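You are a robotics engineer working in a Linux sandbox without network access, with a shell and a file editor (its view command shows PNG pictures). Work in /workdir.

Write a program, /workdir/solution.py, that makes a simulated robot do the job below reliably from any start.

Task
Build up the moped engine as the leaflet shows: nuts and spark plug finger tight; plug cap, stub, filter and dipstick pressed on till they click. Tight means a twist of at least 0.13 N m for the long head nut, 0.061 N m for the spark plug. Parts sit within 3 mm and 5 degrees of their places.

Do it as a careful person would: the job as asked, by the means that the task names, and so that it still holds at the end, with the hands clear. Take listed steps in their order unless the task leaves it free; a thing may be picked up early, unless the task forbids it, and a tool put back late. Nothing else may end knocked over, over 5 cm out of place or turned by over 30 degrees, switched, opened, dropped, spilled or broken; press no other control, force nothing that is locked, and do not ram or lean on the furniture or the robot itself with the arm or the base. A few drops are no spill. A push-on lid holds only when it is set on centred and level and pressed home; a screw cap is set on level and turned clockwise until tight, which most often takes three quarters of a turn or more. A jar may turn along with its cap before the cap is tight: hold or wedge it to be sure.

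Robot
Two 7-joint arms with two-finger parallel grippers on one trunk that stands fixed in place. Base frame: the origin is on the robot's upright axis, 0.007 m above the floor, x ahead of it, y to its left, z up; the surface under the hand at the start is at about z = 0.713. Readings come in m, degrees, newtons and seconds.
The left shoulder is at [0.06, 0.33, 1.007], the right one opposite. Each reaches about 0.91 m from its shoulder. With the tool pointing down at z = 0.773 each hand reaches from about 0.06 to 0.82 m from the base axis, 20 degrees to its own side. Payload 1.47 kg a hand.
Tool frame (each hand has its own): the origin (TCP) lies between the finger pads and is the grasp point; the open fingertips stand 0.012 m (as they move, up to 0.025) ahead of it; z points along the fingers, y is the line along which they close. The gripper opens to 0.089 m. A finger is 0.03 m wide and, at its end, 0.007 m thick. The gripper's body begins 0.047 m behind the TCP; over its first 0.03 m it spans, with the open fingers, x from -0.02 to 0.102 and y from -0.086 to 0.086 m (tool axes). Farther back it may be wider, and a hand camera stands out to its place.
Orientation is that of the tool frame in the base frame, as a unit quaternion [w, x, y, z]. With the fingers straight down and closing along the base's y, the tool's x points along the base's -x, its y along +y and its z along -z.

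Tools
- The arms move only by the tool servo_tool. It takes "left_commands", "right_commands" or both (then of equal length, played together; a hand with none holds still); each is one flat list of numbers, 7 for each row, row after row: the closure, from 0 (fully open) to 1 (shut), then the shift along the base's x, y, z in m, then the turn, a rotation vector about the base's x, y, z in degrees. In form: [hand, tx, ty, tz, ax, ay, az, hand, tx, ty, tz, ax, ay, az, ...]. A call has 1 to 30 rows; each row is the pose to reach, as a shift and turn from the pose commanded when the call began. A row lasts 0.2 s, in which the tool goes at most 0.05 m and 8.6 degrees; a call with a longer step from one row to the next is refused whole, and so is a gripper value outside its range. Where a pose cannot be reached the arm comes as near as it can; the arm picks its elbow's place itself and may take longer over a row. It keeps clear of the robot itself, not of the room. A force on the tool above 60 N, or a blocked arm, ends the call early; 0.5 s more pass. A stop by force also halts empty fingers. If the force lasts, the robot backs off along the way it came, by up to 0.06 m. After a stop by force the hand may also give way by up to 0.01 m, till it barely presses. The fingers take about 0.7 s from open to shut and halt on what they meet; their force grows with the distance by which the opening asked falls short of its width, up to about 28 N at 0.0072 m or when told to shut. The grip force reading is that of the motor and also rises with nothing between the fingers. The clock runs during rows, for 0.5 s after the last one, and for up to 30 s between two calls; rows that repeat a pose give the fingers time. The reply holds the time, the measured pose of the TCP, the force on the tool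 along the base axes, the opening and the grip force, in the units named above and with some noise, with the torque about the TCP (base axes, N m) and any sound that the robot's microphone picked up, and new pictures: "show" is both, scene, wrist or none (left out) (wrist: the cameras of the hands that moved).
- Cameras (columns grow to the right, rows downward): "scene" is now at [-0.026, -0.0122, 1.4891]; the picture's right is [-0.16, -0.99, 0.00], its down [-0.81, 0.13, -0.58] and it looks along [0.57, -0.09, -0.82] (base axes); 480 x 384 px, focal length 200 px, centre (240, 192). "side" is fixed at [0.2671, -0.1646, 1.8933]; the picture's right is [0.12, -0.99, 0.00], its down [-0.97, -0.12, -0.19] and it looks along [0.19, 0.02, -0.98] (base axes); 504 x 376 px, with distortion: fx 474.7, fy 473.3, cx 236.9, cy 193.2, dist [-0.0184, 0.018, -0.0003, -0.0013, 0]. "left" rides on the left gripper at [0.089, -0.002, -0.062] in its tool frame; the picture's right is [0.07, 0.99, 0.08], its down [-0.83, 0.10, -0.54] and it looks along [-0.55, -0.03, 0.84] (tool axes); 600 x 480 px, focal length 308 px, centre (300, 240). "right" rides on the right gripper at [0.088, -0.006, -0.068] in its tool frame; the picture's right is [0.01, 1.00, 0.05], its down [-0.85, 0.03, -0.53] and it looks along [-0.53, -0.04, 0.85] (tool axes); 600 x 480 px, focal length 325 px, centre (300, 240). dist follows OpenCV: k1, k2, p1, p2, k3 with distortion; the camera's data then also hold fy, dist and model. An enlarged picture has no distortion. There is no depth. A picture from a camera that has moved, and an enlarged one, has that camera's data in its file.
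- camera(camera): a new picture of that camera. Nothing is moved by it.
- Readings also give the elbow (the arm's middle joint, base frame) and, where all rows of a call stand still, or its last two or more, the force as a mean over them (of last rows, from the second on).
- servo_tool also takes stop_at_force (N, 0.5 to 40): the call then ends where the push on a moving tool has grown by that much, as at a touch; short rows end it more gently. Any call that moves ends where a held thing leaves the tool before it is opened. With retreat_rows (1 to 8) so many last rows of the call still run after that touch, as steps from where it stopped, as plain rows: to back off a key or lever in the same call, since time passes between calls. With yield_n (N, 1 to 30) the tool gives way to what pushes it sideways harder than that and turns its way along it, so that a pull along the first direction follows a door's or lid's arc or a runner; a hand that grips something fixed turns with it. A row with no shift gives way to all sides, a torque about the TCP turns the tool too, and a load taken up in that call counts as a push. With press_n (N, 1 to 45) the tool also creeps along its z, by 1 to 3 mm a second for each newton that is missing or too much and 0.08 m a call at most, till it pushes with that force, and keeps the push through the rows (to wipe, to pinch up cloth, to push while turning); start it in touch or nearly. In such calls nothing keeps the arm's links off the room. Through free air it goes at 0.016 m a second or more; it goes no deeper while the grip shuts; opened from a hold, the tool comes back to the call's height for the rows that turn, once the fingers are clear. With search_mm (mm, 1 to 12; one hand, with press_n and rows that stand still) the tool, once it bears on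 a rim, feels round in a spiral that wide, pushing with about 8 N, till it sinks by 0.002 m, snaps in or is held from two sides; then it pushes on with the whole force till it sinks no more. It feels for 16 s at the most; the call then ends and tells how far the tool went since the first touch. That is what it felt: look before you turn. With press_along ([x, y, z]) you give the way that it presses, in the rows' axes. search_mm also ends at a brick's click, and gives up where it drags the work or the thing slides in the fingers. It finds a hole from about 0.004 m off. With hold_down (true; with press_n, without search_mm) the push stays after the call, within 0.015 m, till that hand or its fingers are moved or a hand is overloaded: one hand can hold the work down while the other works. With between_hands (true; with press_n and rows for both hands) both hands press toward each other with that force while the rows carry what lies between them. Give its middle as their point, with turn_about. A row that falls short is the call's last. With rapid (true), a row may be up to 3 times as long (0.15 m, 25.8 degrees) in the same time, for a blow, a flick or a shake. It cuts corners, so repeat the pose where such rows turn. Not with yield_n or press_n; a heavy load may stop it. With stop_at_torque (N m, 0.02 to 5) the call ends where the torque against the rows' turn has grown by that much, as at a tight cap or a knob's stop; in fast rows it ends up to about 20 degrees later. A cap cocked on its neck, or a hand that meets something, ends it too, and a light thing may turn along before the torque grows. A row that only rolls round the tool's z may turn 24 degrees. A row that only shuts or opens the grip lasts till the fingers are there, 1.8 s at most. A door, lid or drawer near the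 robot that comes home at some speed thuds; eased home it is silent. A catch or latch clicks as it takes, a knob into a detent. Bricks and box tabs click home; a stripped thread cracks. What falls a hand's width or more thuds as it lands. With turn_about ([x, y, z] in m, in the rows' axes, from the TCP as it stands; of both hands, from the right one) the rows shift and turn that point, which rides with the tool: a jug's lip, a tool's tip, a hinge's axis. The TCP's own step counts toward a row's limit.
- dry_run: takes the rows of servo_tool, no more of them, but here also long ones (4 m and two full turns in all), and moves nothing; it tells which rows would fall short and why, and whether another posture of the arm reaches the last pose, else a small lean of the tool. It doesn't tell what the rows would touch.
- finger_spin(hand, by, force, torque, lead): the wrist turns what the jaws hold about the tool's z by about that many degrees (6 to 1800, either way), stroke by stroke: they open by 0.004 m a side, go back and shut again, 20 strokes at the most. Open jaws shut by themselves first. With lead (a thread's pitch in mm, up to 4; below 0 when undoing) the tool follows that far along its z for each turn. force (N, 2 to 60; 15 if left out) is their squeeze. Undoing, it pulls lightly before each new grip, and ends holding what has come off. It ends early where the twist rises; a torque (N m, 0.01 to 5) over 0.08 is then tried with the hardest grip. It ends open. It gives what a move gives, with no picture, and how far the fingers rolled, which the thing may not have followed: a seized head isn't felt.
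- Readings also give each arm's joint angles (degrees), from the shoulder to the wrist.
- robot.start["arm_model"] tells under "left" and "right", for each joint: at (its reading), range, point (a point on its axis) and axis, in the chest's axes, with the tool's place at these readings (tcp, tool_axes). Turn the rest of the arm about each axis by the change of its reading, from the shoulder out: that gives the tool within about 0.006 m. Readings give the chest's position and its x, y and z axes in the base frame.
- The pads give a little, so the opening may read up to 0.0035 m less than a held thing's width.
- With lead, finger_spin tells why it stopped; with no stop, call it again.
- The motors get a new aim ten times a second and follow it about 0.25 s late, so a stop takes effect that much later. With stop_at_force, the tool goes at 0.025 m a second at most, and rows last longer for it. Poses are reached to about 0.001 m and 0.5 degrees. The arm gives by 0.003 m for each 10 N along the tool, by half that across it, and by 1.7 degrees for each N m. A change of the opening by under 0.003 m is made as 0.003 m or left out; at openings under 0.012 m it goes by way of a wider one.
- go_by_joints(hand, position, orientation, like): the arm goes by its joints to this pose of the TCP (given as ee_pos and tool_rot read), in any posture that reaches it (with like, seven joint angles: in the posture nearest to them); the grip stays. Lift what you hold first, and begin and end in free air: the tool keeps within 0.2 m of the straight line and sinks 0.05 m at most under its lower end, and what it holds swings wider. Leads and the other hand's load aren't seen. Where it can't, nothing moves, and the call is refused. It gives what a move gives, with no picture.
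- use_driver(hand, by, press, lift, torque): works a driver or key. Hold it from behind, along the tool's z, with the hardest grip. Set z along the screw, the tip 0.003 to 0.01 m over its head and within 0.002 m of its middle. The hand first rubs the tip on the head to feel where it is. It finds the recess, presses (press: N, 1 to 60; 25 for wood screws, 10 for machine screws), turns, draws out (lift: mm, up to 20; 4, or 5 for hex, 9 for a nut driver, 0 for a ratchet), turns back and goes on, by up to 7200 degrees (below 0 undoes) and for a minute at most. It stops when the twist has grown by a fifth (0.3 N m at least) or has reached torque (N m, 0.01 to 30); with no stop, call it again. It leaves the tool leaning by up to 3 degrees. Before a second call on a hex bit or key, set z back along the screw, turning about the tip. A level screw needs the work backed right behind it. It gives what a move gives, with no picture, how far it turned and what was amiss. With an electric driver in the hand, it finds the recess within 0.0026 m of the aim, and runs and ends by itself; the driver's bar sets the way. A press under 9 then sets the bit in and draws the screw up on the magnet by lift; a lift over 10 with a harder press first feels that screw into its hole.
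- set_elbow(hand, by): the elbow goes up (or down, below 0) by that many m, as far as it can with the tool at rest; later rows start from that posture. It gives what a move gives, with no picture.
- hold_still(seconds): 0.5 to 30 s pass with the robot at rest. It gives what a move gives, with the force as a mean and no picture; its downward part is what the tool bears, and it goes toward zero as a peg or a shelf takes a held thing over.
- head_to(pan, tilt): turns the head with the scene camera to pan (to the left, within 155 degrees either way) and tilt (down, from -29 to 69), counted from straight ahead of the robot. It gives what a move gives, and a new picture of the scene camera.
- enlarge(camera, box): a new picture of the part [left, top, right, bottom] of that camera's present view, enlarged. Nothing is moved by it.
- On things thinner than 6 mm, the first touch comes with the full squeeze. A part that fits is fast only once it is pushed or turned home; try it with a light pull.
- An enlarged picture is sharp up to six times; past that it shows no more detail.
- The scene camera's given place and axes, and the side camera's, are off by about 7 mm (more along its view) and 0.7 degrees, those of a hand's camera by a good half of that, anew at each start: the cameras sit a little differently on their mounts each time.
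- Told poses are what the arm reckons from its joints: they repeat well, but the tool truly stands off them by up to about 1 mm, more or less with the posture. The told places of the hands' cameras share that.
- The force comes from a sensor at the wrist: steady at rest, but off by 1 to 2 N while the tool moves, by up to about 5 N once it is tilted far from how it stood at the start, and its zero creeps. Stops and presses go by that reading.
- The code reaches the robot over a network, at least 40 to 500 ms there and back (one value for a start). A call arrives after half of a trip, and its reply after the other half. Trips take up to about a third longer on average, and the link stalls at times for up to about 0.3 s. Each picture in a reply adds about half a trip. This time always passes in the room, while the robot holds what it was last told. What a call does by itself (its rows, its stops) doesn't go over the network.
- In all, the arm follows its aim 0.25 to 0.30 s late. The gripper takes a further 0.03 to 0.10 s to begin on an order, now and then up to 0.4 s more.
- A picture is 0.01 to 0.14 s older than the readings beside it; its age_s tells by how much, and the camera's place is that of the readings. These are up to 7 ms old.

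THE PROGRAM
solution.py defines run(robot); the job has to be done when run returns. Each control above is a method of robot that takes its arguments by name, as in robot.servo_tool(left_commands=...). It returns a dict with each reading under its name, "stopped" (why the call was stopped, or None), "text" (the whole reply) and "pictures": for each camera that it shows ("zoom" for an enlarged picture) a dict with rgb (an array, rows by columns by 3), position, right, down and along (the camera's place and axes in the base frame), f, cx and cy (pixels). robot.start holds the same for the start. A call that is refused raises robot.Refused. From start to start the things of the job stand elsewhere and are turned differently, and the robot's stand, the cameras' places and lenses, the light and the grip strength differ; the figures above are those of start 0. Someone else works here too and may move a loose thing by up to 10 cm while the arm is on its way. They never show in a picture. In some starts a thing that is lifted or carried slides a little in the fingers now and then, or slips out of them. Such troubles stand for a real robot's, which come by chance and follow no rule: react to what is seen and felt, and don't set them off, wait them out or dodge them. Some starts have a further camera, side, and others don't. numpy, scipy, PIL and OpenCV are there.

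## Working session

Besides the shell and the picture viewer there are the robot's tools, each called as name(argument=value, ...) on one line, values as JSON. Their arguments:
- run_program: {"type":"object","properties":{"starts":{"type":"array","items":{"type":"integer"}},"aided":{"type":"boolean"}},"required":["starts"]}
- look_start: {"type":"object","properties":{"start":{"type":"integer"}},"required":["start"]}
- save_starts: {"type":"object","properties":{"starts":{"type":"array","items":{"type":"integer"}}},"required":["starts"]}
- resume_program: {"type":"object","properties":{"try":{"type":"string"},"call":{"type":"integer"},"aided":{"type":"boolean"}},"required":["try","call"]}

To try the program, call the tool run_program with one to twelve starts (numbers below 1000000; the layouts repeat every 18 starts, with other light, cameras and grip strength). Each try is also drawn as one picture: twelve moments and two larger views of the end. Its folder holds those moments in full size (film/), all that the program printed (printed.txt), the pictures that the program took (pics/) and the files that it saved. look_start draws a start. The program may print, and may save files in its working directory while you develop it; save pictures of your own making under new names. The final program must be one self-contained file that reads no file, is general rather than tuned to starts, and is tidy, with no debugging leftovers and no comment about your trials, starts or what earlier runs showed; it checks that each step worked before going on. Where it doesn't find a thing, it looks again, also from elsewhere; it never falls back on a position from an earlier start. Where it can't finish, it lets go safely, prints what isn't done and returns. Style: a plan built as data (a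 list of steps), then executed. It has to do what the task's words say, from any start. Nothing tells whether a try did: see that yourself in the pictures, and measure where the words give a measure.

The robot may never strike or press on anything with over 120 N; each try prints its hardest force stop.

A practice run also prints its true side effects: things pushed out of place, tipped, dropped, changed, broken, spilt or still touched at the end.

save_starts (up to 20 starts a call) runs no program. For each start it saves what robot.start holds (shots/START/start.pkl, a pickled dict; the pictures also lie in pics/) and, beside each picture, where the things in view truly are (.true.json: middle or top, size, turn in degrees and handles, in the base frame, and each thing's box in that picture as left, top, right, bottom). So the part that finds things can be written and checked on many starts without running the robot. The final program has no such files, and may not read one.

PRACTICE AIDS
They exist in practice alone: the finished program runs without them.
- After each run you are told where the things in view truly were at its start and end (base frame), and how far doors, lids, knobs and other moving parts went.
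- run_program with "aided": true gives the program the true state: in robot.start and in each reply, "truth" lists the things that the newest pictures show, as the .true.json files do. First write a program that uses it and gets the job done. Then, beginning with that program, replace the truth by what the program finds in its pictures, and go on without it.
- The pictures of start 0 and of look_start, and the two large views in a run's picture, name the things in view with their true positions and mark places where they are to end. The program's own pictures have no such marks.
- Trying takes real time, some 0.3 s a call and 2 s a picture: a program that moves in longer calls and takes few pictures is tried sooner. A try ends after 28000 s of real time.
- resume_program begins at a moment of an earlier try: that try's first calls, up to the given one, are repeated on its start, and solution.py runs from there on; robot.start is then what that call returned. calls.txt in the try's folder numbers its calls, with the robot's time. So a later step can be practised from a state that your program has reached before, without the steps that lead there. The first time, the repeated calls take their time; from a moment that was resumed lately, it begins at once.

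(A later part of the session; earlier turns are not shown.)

run_program(starts=[169,170,171,172,173,174,175,176,177,178,179,180])

```text
start 169: the program ran to its end; ended at 2152 s after 699 calls; force stops 0; side effects: none; picture: runs/072_start169/film.png
truly, at the start (base frame, m): base gasket middle [0.468, 0.23, 0.745], turned -87.0 degrees; finned cylinder barrel middle [0.69, 0.031, 0.763], turned -176.0 degrees; copper head gasket middle [0.475, 0.121, 0.745], turned -87.0 degrees; cylinder head middle [0.697, 0.196, 0.745], turned -115.0 degrees; thick washer middle [0.457, -0.168, 0.747], turned -90.0 degrees; thick washer middle [0.456, -0.215, 0.747], turned -90.0 degrees; thick washer middle [0.456, -0.263, 0.747], turned -90.0 degrees; thick washer middle [0.456, -0.31, 0.747], turned -90.0 degrees; long head nut middle [0.741, -0.345, 0.735], turned -143.0 degrees; long head nut middle [0.444, -0.103, 0.735], turned 160.0 degrees; long head nut middle [0.398, -0.072, 0.735], turned 152.0 degrees; long head nut middle [0.495, -0.109, 0.735], turned -60.0 degrees; spark plug middle [0.644, -0.275, 0.737], turned -51.0 degrees; spark plug cap middle [0.483, -0.001, 0.739], turned 43.0 degrees; intake stub middle [0.432, -0.532, 0.744], turned -79.0 degrees; air filter middle [0.584, -0.527, 0.752], turned -124.0 degrees
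truly, at the end (base frame, m): base gasket middle [0.576, -0.027, 0.832], turned -88.0 degrees; finned cylinder barrel middle [0.576, -0.026, 0.867], turned 91.0 degrees; copper head gasket middle [0.577, -0.026, 0.902], turned -89.0 degrees; cylinder head middle [0.577, -0.026, 0.919], turned 91.0 degrees; thick washer middle [0.553, -0.002, 0.927], turned -155.0 degrees; thick washer middle [0.598, -0.05, 0.927], turned -134.0 degrees; thick washer middle [0.598, -0.001, 0.927], turned -133.0 degrees; long head nut middle [0.554, -0.051, 0.943], turned -174.0 degrees; long head nut middle [0.599, -0.05, 0.943], turned -4.0 degrees; long head nut middle [0.598, -0.001, 0.943], turned 149.0 degrees; long head nut middle [0.552, -0.002, 0.943], turned -170.0 degrees; spark plug middle [0.577, -0.026, 0.947], turned 115.0 degrees; spark plug cap middle [0.577, -0.026, 0.985], turned 102.0 degrees; intake stub middle [0.578, -0.114, 0.826], turned -74.0 degrees; air filter middle [0.578, -0.114, 0.856], turned -146.0 degrees; oil dipstick middle [0.579, -0.17, 0.816], turned -64.0 degrees
Setback: the fingers did not get the cylinder barrel.
The engine is built up.

start 170: the program ran to its end; ended at 2108 s after 700 calls; force stops 0; side effects: none; picture: runs/072_start170/film.png
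truly, at the start (base frame, m): base gasket middle [0.41, 0.363, 0.739], turned -96.0 degrees; finned cylinder barrel middle [0.523, 0.327, 0.756], turned 93.0 degrees; copper head gasket middle [0.414, 0.248, 0.739], turned 87.0 degrees; cylinder head middle [0.689, 0.413, 0.739], turned -91.0 degrees; thick washer middle [0.455, -0.105, 0.741], turned -122.0 degrees; thick washer middle [0.434, -0.148, 0.741], turned -111.0 degrees; thick washer middle [0.411, -0.188, 0.741], turned -119.0 degrees; thick washer middle [0.39, -0.231, 0.741], turned -129.0 degrees; long head nut middle [0.594, -0.147, 0.729], turned 135.0 degrees; long head nut middle [0.614, -0.208, 0.729], turned -72.0 degrees; long head nut middle [0.403, -0.031, 0.729], turned 80.0 degrees; long head nut middle [0.355, -0.168, 0.729], turned -156.0 degrees; spark plug middle [0.341, 0.186, 0.731], turned 35.0 degrees; spark plug cap middle [0.651, 0.032, 0.733], turned -31.0 degrees; intake stub middle [0.345, 0.048, 0.737], turned 53.0 degrees; air filter middle [0.605, -0.068, 0.746], turned -120.0 degrees
truly, at the end (base frame, m): base gasket middle [0.538, 0.13, 0.826], turned -88.0 degrees; finned cylinder barrel middle [0.538, 0.131, 0.86], turned 91.0 degrees; copper head gasket middle [0.538, 0.131, 0.895], turned 91.0 degrees; cylinder head middle [0.538, 0.131, 0.912], turned -89.0 degrees; thick washer middle [0.515, 0.105, 0.92], turned -67.0 degrees; thick washer middle [0.559, 0.155, 0.92], turned -74.0 degrees; thick washer middle [0.56, 0.106, 0.92], turned -91.0 degrees; thick washer middle [0.514, 0.154, 0.92], turned 96.0 degrees; long head nut middle [0.515, 0.105, 0.936], turned 70.0 degrees; long head nut middle [0.559, 0.155, 0.936], turned 95.0 degrees; long head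 nut middle [0.561, 0.106, 0.936], turned 71.0 degrees; long head nut middle [0.514, 0.154, 0.936], turned 97.0 degrees; spark plug middle [0.538, 0.131, 0.94], turned 72.0 degrees; spark plug cap middle [0.538, 0.131, 0.978], turned 24.0 degrees; intake stub middle [0.54, 0.042, 0.819], turned -67.0 degrees; air filter middle [0.54, 0.042, 0.849], turned -102.0 degrees
The engine is built up.

start 171: the program ran to its end; ended at 1987 s after 720 calls; force stops 0; side effects: none; picture: runs/072_start171/film.png
truly, at the start (base frame, m): base gasket middle [0.493, -0.323, 0.743], turned 100.0 degrees; finned cylinder barrel middle [0.472, 0.03, 0.758], turned -175.0 degrees; copper head gasket middle [0.467, -0.219, 0.743], turned -80.0 degrees; cylinder head middle [0.723, 0.374, 0.741], turned -146.0 degrees; thick washer middle [0.587, 0.368, 0.743], turned 53.0 degrees; thick washer middle [0.565, 0.326, 0.743], turned 40.0 degrees; thick washer middle [0.542, 0.285, 0.743], turned 62.0 degrees; thick washer middle [0.521, 0.245, 0.743], turned -114.0 degrees; long head nut middle [0.76, -0.297, 0.732], turned -63.0 degrees; long head nut middle [0.571, -0.408, 0.732], turned 64.0 degrees; long head nut middle [0.433, -0.454, 0.732], turned 154.0 degrees; long head nut middle [0.73, -0.485, 0.732], turned 46.0 degrees; spark plug middle [0.441, -0.129, 0.734], turned -9.0 degrees; spark plug cap middle [0.724, -0.363, 0.735], turned 16.0 degrees; intake stub middle [0.451, -0.05, 0.74], turned -164.0 degrees; air filter middle [0.655, -0.264, 0.748], turned 157.0 degrees
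truly, at the end (base frame, m): base gasket middle [0.633, 0.008, 0.826], turned 83.0 degrees; finned cylinder barrel middle [0.632, 0.008, 0.859], turned -97.0 degrees; copper head gasket middle [0.632, 0.009, 0.893], turned -97.0 degrees; cylinder head middle [0.632, 0.009, 0.91], turned 83.0 degrees; thick washer middle [0.607, -0.013, 0.918], turned 50.0 degrees; thick washer middle [0.613, 0.035, 0.918], turned 5.0 degrees; thick washer middle [0.651, -0.018, 0.918], turned 117.0 degrees; thick washer middle [0.657, 0.03, 0.918], turned -14.0 degrees; long head nut middle [0.613, 0.035, 0.933], turned -166.0 degrees; long head nut middle [0.656, 0.03, 0.933], turned -128.0 degrees; long head nut middle [0.607, -0.013, 0.933], turned 69.0 degrees; long head nut middle [0.651, -0.018, 0.933], turned 75.0 degrees; spark plug middle [0.632, 0.009, 0.937], turned -9.0 degrees; spark plug cap middle [0.632, 0.009, 0.974], turned -82.0 degrees; intake stub middle [0.622, -0.077, 0.82], turned 85.0 degrees; air filter middle [0.622, -0.077, 0.848], turned 177.0 degrees
The engine is built up.

start 172: the program ran to its end; ended at 2268 s after 728 calls; force stops 1, the hardest at 60 N; side effects: none; picture: runs/072_start172/film.png
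truly, at the start (base frame, m): base gasket middle [0.442, 0.165, 0.736], turned -48.0 degrees; finned cylinder barrel middle [0.7, 0.463, 0.75], turned -159.0 degrees; copper head gasket middle [0.418, 0.268, 0.736], turned -90.0 degrees; cylinder head middle [0.665, 0.283, 0.734], turned 6.0 degrees; thick washer middle [0.475, -0.198, 0.736], turned 66.0 degrees; thick washer middle [0.477, -0.241, 0.736], turned -101.0 degrees; thick washer middle [0.48, -0.284, 0.736], turned -104.0 degrees; thick washer middle [0.48, -0.328, 0.736], turned 106.0 degrees; long head nut middle [0.458, 0.076, 0.725], turned 89.0 degrees; long head nut middle [0.544, -0.104, 0.725], turned -151.0 degrees; long head nut middle [0.72, 0.093, 0.725], turned 18.0 degrees; long head nut middle [0.777, -0.373, 0.725], turned -97.0 degrees; spark plug middle [0.738, -0.182, 0.727], turned 88.0 degrees; spark plug cap middle [0.531, -0.292, 0.729], turned 141.0 degrees; intake stub middle [0.77, -0.091, 0.733], turned -79.0 degrees; air filter middle [0.483, -0.033, 0.741], turned -37.0 degrees
truly, at the end (base frame, m): base gasket middle [0.531, 0.132, 0.72], turned -140.0 degrees; finned cylinder barrel middle [0.628, 0.033, 0.844], turned 95.0 degrees; copper head gasket middle [0.628, 0.032, 0.876], turned -85.0 degrees; cylinder head middle [0.629, 0.032, 0.892], turned -84.0 degrees; long head nut middle [0.647, 0.057, 0.914], turned -125.0 degrees; long head nut middle [0.651, 0.012, 0.914], turned 117.0 degrees; long head nut middle [0.606, 0.053, 0.914], turned -123.0 degrees; long head nut middle [0.61, 0.009, 0.914], turned 175.0 degrees; spark plug middle [0.629, 0.032, 0.917], turned -66.0 degrees; spark plug cap middle [0.629, 0.032, 0.952], turned -150.0 degrees; intake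 stub middle [0.635, -0.048, 0.808], turned -48.0 degrees; air filter middle [0.635, -0.048, 0.835], turned -107.0 degrees; oil dipstick middle [0.64, -0.098, 0.799], turned -86.0 degrees
Setback: the head nut slipped out.
The engine is built up.

start 173: the program ran to its end; ended at 2061 s after 766 calls; force stops 0; side effects: none; picture: runs/072_start173/film.png
truly, at the start (base frame, m): base gasket middle [0.315, 0.262, 0.736], turned -76.0 degrees; finned cylinder barrel middle [0.44, 0.23, 0.75], turned 5.0 degrees; copper head gasket middle [0.34, 0.163, 0.736], turned -76.0 degrees; cylinder head middle [0.63, 0.399, 0.734], turned 56.0 degrees; thick washer middle [0.349, -0.221, 0.736], turned -93.0 degrees; thick washer middle [0.347, -0.265, 0.736], turned -93.0 degrees; thick washer middle [0.345, -0.309, 0.736], turned -93.0 degrees; thick washer middle [0.343, -0.353, 0.736], turned -93.0 degrees; long head nut middle [0.548, -0.328, 0.725], turned 106.0 degrees; long head nut middle [0.467, -0.342, 0.725], turned -52.0 degrees; long head nut middle [0.394, 0.039, 0.725], turned 100.0 degrees; long head nut middle [0.403, -0.03, 0.725], turned -63.0 degrees; spark plug middle [0.421, -0.211, 0.727], turned -120.0 degrees; spark plug cap middle [0.406, -0.105, 0.728], turned -125.0 degrees; intake stub middle [0.575, -0.415, 0.732], turned 88.0 degrees; air filter middle [0.649, -0.038, 0.741], turned -31.0 degrees
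truly, at the end (base frame, m): base gasket middle [0.503, 0.065, 0.815], turned -85.0 degrees; finned cylinder barrel middle [0.502, 0.066, 0.847], turned -85.0 degrees; copper head gasket middle [0.502, 0.066, 0.879], turned -86.0 degrees; cylinder head middle [0.502, 0.066, 0.895], turned 93.0 degrees; thick washer middle [0.521, 0.09, 0.903], turned -41.0 degrees; thick washer middle [0.525, 0.045, 0.903], turned 24.0 degrees; long head nut middle [0.479, 0.087, 0.917], turned 40.0 degrees; long head nut middle [0.521, 0.091, 0.917], turned 22.0 degrees; long head nut middle [0.483, 0.041, 0.917], turned -55.0 degrees; long head nut middle [0.525, 0.045, 0.917], turned 38.0 degrees; spark plug middle [0.502, 0.066, 0.921], turned -27.0 degrees; spark plug cap middle [0.502, 0.066, 0.956], turned 51.0 degrees; intake stub middle [0.51, -0.016, 0.809], turned 104.0 degrees; air filter middle [0.51, -0.016, 0.836], turned 25.0 degrees; oil dipstick middle [0.515, -0.067, 0.799], turned 45.0 degrees; washer peg board middle [0.346, -0.287, 0.729], turned -93.0 degrees
Setback: the cylinder head slipped out.
Setback: the dipstick has been moved.
The engine is built up.

start 174: the program ran to its end; ended at 1950 s after 708 calls; force stops 0; side effects: none; picture: runs/072_start174/film.png
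truly, at the start (base frame, m): base gasket middle [0.37, 0.358, 0.732], turned -79.0 degrees; finned cylinder barrel middle [0.334, 0.015, 0.747], turned 173.0 degrees; copper head gasket middle [0.391, 0.248, 0.732], turned -79.0 degrees; cylinder head middle [0.604, 0.248, 0.731], turned -86.0 degrees; thick washer middle [0.271, -0.059, 0.733], turned -84.0 degrees; thick washer middle [0.276, -0.102, 0.733], turned -84.0 degrees; thick washer middle [0.28, -0.146, 0.733], turned -84.0 degrees; thick washer middle [0.285, -0.189, 0.733], turned -84.0 degrees; long head nut middle [0.633, 0.014, 0.722], turned -179.0 degrees; long head nut middle [0.507, -0.135, 0.722], turned 111.0 degrees; long head nut middle [0.504, -0.223, 0.722], turned 132.0 degrees; long head nut middle [0.568, -0.123, 0.722], turned -6.0 degrees; spark plug middle [0.402, -0.416, 0.723], turned -166.0 degrees; spark plug cap middle [0.597, -0.032, 0.725], turned -112.0 degrees; intake stub middle [0.369, -0.074, 0.729], turned -76.0 degrees; air filter middle [0.593, -0.179, 0.737], turned -21.0 degrees
truly, at the end (base frame, m): base gasket middle [0.491, 0.071, 0.811], turned -97.0 degrees; finned cylinder barrel middle [0.49, 0.071, 0.843], turned -97.0 degrees; copper head gasket middle [0.49, 0.071, 0.874], turned -96.0 degrees; cylinder head middle [0.491, 0.071, 0.89], turned -96.0 degrees; thick washer middle [0.467, 0.051, 0.898], turned -28.0 degrees; thick washer middle [0.514, 0.092, 0.898], turned -15.0 degrees; thick washer middle [0.509, 0.047, 0.898], turned -83.0 degrees; thick washer middle [0.472, 0.097, 0.898], turned -64.0 degrees; long head nut middle [0.508, 0.047, 0.912], turned -132.0 degrees; long head nut middle [0.513, 0.092, 0.912], turned 56.0 degrees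; long head nut middle [0.467, 0.052, 0.912], turned 10.0 degrees; long head nut middle [0.472, 0.097, 0.912], turned 151.0 degrees; spark plug middle [0.491, 0.071, 0.916], turned 56.0 degrees; spark plug cap middle [0.491, 0.071, 0.951], turned -67.0 degrees; intake stub middle [0.481, -0.009, 0.805], turned -20.0 degrees; air filter middle [0.481, -0.009, 0.832], turned -68.0 degrees
The engine is built up.

start 175: the program ran to its end; ended at 1982 s after 714 calls; force stops 0; side effects: none; picture: runs/072_start175/film.png
truly, at the start (base frame, m): base gasket middle [0.372, 0.223, 0.734], turned 50.0 degrees; finned cylinder barrel middle [0.678, 0.013, 0.75], turned -70.0 degrees; copper head gasket middle [0.362, 0.117, 0.734], turned 79.0 degrees; cylinder head middle [0.563, 0.298, 0.733], turned -51.0 degrees; thick washer middle [0.429, -0.157, 0.735], turned -114.0 degrees; thick washer middle [0.43, -0.2, 0.735], turned 87.0 degrees; thick washer middle [0.434, -0.245, 0.735], turned 113.0 degrees; thick washer middle [0.435, -0.291, 0.735], turned 89.0 degrees; long head nut middle [0.533, 0.157, 0.724], turned 10.0 degrees; long head nut middle [0.372, 0.003, 0.724], turned -59.0 degrees; long head nut middle [0.58, -0.123, 0.724], turned -127.0 degrees; long head nut middle [0.495, -0.163, 0.724], turned 138.0 degrees; spark plug middle [0.705, -0.099, 0.726], turned -67.0 degrees; spark plug cap middle [0.428, -0.027, 0.728], turned 131.0 degrees; intake stub middle [0.615, -0.413, 0.732], turned -46.0 degrees; air filter middle [0.526, -0.45, 0.74], turned -2.0 degrees
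truly, at the end (base frame, m): base gasket middle [0.552, 0.059, 0.815], turned 95.0 degrees; finned cylinder barrel middle [0.551, 0.058, 0.847], turned -86.0 degrees; copper head gasket middle [0.552, 0.058, 0.88], turned 94.0 degrees; cylinder head middle [0.551, 0.059, 0.896], turned -87.0 degrees; thick washer middle [0.528, 0.08, 0.904], turned -110.0 degrees; thick washer middle [0.574, 0.038, 0.904], turned 101.0 degrees; thick washer middle [0.569, 0.084, 0.904], turned 133.0 degrees; thick washer middle [0.532, 0.034, 0.904], turned 10.0 degrees; long head nut middle [0.528, 0.08, 0.918], turned 170.0 degrees; long head nut middle [0.532, 0.034, 0.918], turned 88.0 degrees; long head nut middle [0.574, 0.038, 0.918], turned -49.0 degrees; long head nut middle [0.57, 0.084, 0.918], turned 148.0 degrees; spark plug middle [0.551, 0.059, 0.922], turned 90.0 degrees; spark plug cap middle [0.551, 0.059, 0.958], turned -175.0 degrees; intake stub middle [0.559, -0.024, 0.809], turned -61.0 degrees; air filter middle [0.559, -0.024, 0.836], turned -13.0 degrees
The engine is built up.

start 176: the program ran to its end; ended at 2020 s after 712 calls; force stops 0; side effects: none; picture: runs/072_start176/film.png
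truly, at the start (base frame, m): base gasket middle [0.443, 0.157, 0.728], turned 63.0 degrees; finned cylinder barrel middle [0.384, 0.432, 0.744], turned -21.0 degrees; copper head gasket middle [0.467, 0.254, 0.728], turned 80.0 degrees; cylinder head middle [0.545, 0.335, 0.727], turned -7.0 degrees; thick washer middle [0.402, -0.2, 0.729], turned 96.0 degrees; thick washer middle [0.393, -0.245, 0.729], turned 67.0 degrees; thick washer middle [0.382, -0.289, 0.729], turned -122.0 degrees; thick washer middle [0.373, -0.336, 0.729], turned 94.0 degrees; long head nut middle [0.47, -0.285, 0.718], turned 136.0 degrees; long head nut middle [0.434, -0.323, 0.718], turned 175.0 degrees; long head nut middle [0.395, -0.067, 0.718], turned 17.0 degrees; long head nut middle [0.461, -0.209, 0.718], turned -136.0 degrees; spark plug middle [0.744, -0.413, 0.72], turned 104.0 degrees; spark plug cap middle [0.56, -0.371, 0.721], turned -83.0 degrees; intake stub middle [0.615, -0.088, 0.731], turned -172.0 degrees; air filter middle [0.452, -0.417, 0.734], turned -77.0 degrees
truly, at the end (base frame, m): base gasket middle [0.546, 0.049, 0.813], turned 94.0 degrees; finned cylinder barrel middle [0.546, 0.048, 0.847], turned 94.0 degrees; copper head gasket middle [0.545, 0.048, 0.881], turned 93.0 degrees; cylinder head middle [0.545, 0.048, 0.898], turned -87.0 degrees; thick washer middle [0.568, 0.026, 0.906], turned 112.0 degrees; thick washer middle [0.566, 0.074, 0.906], turned 122.0 degrees; thick washer middle [0.521, 0.071, 0.906], turned 161.0 degrees; long head nut middle [0.525, 0.023, 0.921], turned 38.0 degrees; long head nut middle [0.566, 0.074, 0.921], turned 111.0 degrees; long head nut middle [0.522, 0.071, 0.921], turned 83.0 degrees; long head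 nut middle [0.569, 0.026, 0.921], turned -2.0 degrees; spark plug middle [0.545, 0.048, 0.925], turned -100.0 degrees; spark plug cap middle [0.545, 0.048, 0.962], turned 170.0 degrees; intake stub middle [0.551, -0.038, 0.806], turned 100.0 degrees; air filter middle [0.551, -0.038, 0.835], turned -116.0 degrees; oil dipstick middle [0.555, -0.092, 0.796], turned -57.0 degrees
The engine is built up.

start 177: the program ran to its end; ended at 2004 s after 663 calls; force stops 0; side effects: none; picture: runs/072_start177/film.png
truly, at the start (base frame, m): base gasket middle [0.356, 0.233, 0.729], turned 102.0 degrees; finned cylinder barrel middle [0.486, 0.143, 0.747], turned 137.0 degrees; copper head gasket middle [0.368, 0.143, 0.729], turned -89.0 degrees; cylinder head middle [0.61, 0.269, 0.729], turned 134.0 degrees; thick washer middle [0.373, -0.265, 0.731], turned 85.0 degrees; thick washer middle [0.359, -0.31, 0.731], turned 54.0 degrees; thick washer middle [0.348, -0.356, 0.731], turned 85.0 degrees; thick washer middle [0.334, -0.4, 0.731], turned -93.0 degrees; long head nut middle [0.634, -0.353, 0.72], turned 88.0 degrees; long head nut middle [0.348, -0.077, 0.72], turned 10.0 degrees; long head nut middle [0.343, -0.143, 0.72], turned 92.0 degrees; long head nut middle [0.282, -0.354, 0.72], turned 36.0 degrees; spark plug middle [0.255, -0.455, 0.721], turned 46.0 degrees; spark plug cap middle [0.586, -0.248, 0.723], turned -98.0 degrees; intake stub middle [0.562, -0.522, 0.728], turned 51.0 degrees; air filter middle [0.659, -0.105, 0.736], turned -117.0 degrees
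truly, at the end (base frame, m): base gasket middle [0.5, -0.033, 0.815], turned 87.0 degrees; finned cylinder barrel middle [0.499, -0.032, 0.85], turned -94.0 degrees; copper head gasket middle [0.5, -0.033, 0.884], turned -94.0 degrees; cylinder head middle [0.499, -0.033, 0.901], turned -94.0 degrees; thick washer middle [0.523, -0.009, 0.909], turned 36.0 degrees; long head nut middle [0.523, -0.009, 0.924], turned 19.0 degrees; long head nut middle [0.478, -0.007, 0.924], turned -53.0 degrees; long head nut middle [0.475, -0.055, 0.924], turned -89.0 degrees; long head nut middle [0.52, -0.058, 0.924], turned -122.0 degrees; spark plug middle [0.499, -0.033, 0.928], turned -104.0 degrees; spark plug cap middle [0.499, -0.033, 0.966], turned -64.0 degrees; intake stub middle [0.493, -0.119, 0.809], turned 61.0 degrees; air filter middle [0.493, -0.119, 0.838], turned 75.0 degrees; oil dipstick middle [0.49, -0.174, 0.799], turned -33.0 degrees; washer peg board middle [0.353, -0.333, 0.724], turned -106.0 degrees
Setback: the cylinder barrel slipped out.
The engine is built up.

start 178: the program ran to its end; ended at 2220 s after 749 calls; force stops 0; side effects: none; picture: runs/072_start178/film.png
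truly, at the start (base frame, m): base gasket middle [0.395, -0.255, 0.744], turned -107.0 degrees; finned cylinder barrel middle [0.362, 0.022, 0.759], turned 54.0 degrees; copper head gasket middle [0.379, -0.369, 0.744], turned 72.0 degrees; cylinder head middle [0.602, 0.297, 0.743], turned -138.0 degrees; thick washer middle [0.436, 0.299, 0.745], turned -54.0 degrees; thick washer middle [0.455, 0.261, 0.745], turned 106.0 degrees; thick washer middle [0.474, 0.22, 0.745], turned 97.0 degrees; thick washer middle [0.491, 0.182, 0.745], turned 98.0 degrees; long head nut middle [0.409, -0.091, 0.735], turned 17.0 degrees; long head nut middle [0.407, -0.163, 0.735], turned -9.0 degrees; long head nut middle [0.337, -0.17, 0.735], turned 46.0 degrees; long head nut middle [0.581, -0.256, 0.735], turned -159.0 degrees; spark plug middle [0.631, -0.286, 0.736], turned -166.0 degrees; spark plug cap middle [0.654, -0.113, 0.738], turned 109.0 degrees; intake stub middle [0.459, -0.533, 0.742], turned 83.0 degrees; air filter middle [0.623, -0.002, 0.75], turned -136.0 degrees
truly, at the end (base frame, m): base gasket middle [0.521, -0.002, 0.822], turned -85.0 degrees; finned cylinder barrel middle [0.52, -0.001, 0.854], turned 95.0 degrees; copper head gasket middle [0.52, -0.002, 0.885], turned -85.0 degrees; cylinder head middle [0.52, -0.002, 0.9], turned 95.0 degrees; thick washer middle [0.501, -0.025, 0.908], turned 41.0 degrees; thick washer middle [0.538, 0.023, 0.908], turned 173.0 degrees; thick washer middle [0.542, -0.022, 0.908], turned 119.0 degrees; thick washer middle [0.497, 0.019, 0.908], turned 121.0 degrees; long head nut middle [0.538, 0.023, 0.922], turned 112.0 degrees; long head nut middle [0.502, -0.025, 0.922], turned 142.0 degrees; long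 head nut middle [0.498, 0.019, 0.922], turned -95.0 degrees; long head nut middle [0.542, -0.021, 0.922], turned 133.0 degrees; spark plug middle [0.52, -0.002, 0.926], turned -6.0 degrees; spark plug cap middle [0.52, -0.002, 0.96], turned 53.0 degrees; intake stub middle [0.527, -0.08, 0.816], turned 104.0 degrees; air filter middle [0.527, -0.08, 0.843], turned -120.0 degrees
The engine is built up.

start 179: the program ran to its end; ended at 2303 s after 752 calls; force stops 0; side effects: none; picture: runs/072_start179/film.png
truly, at the start (base frame, m): base gasket middle [0.304, 0.164, 0.738], turned 97.0 degrees; finned cylinder barrel middle [0.441, -0.262, 0.757], turned -90.0 degrees; copper head gasket middle [0.315, 0.064, 0.738], turned -82.0 degrees; cylinder head middle [0.452, 0.315, 0.739], turned 67.0 degrees; thick washer middle [0.324, -0.316, 0.741], turned -97.0 degrees; thick washer middle [0.331, -0.364, 0.741], turned -60.0 degrees; thick washer middle [0.337, -0.413, 0.741], turned 101.0 degrees; thick washer middle [0.343, -0.46, 0.741], turned -84.0 degrees; long head nut middle [0.32, -0.242, 0.729], turned -118.0 degrees; long head nut middle [0.601, -0.302, 0.729], turned -176.0 degrees; long head nut middle [0.507, -0.52, 0.729], turned -16.0 degrees; long head nut middle [0.379, -0.23, 0.729], turned 23.0 degrees; spark plug middle [0.54, 0.198, 0.763], turned -136.0 degrees; spark plug cap middle [0.501, -0.291, 0.732], turned 79.0 degrees; intake stub middle [0.608, -0.517, 0.737], turned -103.0 degrees; air filter middle [0.561, -0.24, 0.746], turned -13.0 degrees
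truly, at the end (base frame, m): base gasket middle [0.444, -0.013, 0.828], turned 91.0 degrees; finned cylinder barrel middle [0.445, -0.013, 0.864], turned -89.0 degrees; copper head gasket middle [0.445, -0.013, 0.899], turned -90.0 degrees; cylinder head middle [0.445, -0.013, 0.917], turned -90.0 degrees; thick washer middle [0.422, 0.013, 0.925], turned 164.0 degrees; thick washer middle [0.468, -0.037, 0.925], turned -168.0 degrees; thick washer middle [0.422, -0.037, 0.925], turned -102.0 degrees; long head nut middle [0.468, 0.013, 0.941], turned -36.0 degrees; long head nut middle [0.421, 0.013, 0.941], turned -164.0 degrees; long head nut middle [0.421, -0.038, 0.941], turned 175.0 degrees; long head nut middle [0.468, -0.038, 0.941], turned 74.0 degrees; spark plug middle [0.445, -0.013, 0.946], turned -41.0 degrees; spark plug cap middle [0.445, -0.013, 0.985], turned -45.0 degrees; intake stub middle [0.445, -0.103, 0.822], turned -91.0 degrees; air filter middle [0.445, -0.103, 0.852], turned -167.0 degrees; oil dipstick middle [0.445, -0.16, 0.811], turned 139.0 degrees
Setback: the washer slipped out.
Setback: the intake stub slipped out.
The engine is built up.

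start 180: the program ran to its end; ended at 2049 s after 724 calls; force stops 0; side effects: none; picture: runs/072_start180/film.png
truly, at the start (base frame, m): base gasket middle [0.379, 0.221, 0.729], turned 72.0 degrees; finned cylinder barrel middle [0.395, -0.002, 0.747], turned 68.0 degrees; copper head gasket middle [0.362, 0.108, 0.729], turned -100.0 degrees; cylinder head middle [0.551, 0.169, 0.73], turned 130.0 degrees; thick washer middle [0.354, -0.354, 0.732], turned -71.0 degrees; thick washer middle [0.358, -0.401, 0.732], turned -102.0 degrees; thick washer middle [0.36, -0.449, 0.732], turned -68.0 degrees; thick washer middle [0.362, -0.497, 0.732], turned -72.0 degrees; long head nut middle [0.501, -0.26, 0.72], turned 113.0 degrees; long head nut middle [0.423, -0.149, 0.72], turned -57.0 degrees; long head nut middle [0.657, -0.553, 0.72], turned -27.0 degrees; long head nut middle [0.395, -0.22, 0.72], turned -37.0 degrees; spark plug middle [0.539, -0.504, 0.722], turned 178.0 degrees; spark plug cap middle [0.346, -0.248, 0.724], turned 56.0 degrees; intake stub middle [0.69, -0.128, 0.728], turned -50.0 degrees; air filter middle [0.626, -0.27, 0.737], turned 147.0 degrees
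truly, at the end (base frame, m): base gasket middle [0.538, -0.061, 0.818], turned 88.0 degrees; finned cylinder barrel middle [0.538, -0.061, 0.853], turned 88.0 degrees; copper head gasket middle [0.539, -0.061, 0.888], turned -92.0 degrees; cylinder head middle [0.539, -0.062, 0.906], turned 88.0 degrees; thick washer middle [0.517, -0.035, 0.914], turned 47.0 degrees; thick washer middle [0.515, -0.085, 0.914], turned -24.0 degrees; thick washer middle [0.56, -0.086, 0.914], turned -150.0 degrees; thick washer middle [0.563, -0.036, 0.914], turned 42.0 degrees; long head nut middle [0.517, -0.035, 0.93], turned -175.0 degrees; long head nut middle [0.561, -0.086, 0.93], turned 152.0 degrees; long head nut middle [0.515, -0.085, 0.93], turned 138.0 degrees; long head nut middle [0.563, -0.036, 0.93], turned -136.0 degrees; spark plug middle [0.539, -0.062, 0.934], turned 153.0 degrees; spark plug cap middle [0.539, -0.062, 0.973], turned -53.0 degrees; intake stub middle [0.535, -0.15, 0.812], turned -23.0 degrees; air filter middle [0.535, -0.15, 0.841], turned 116.0 degrees
The engine is built up.
```

```bash
cd /workdir; ls; ls runs | tail -15; cmp solution.py tmp/clean_071.py && echo same; cat runs/072_start172/printed.txt; ls runs/072_start172/ ; ls runs/072_start172/pics | wc -l
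```

```text
data
dev
log.txt
pics
runs
shots
solution.py
src
start0
tmp
070_start167
070_start168
070_start169
072_start169
072_start170
072_start171
072_start172
072_start173
072_start174
072_start175
072_start176
072_start177
072_start178
072_start179
072_start180
same
Setback: the head nut slipped out.
The engine is built up.
calls.txt
film
film.png
pics
printed.txt
solution.py
334
```

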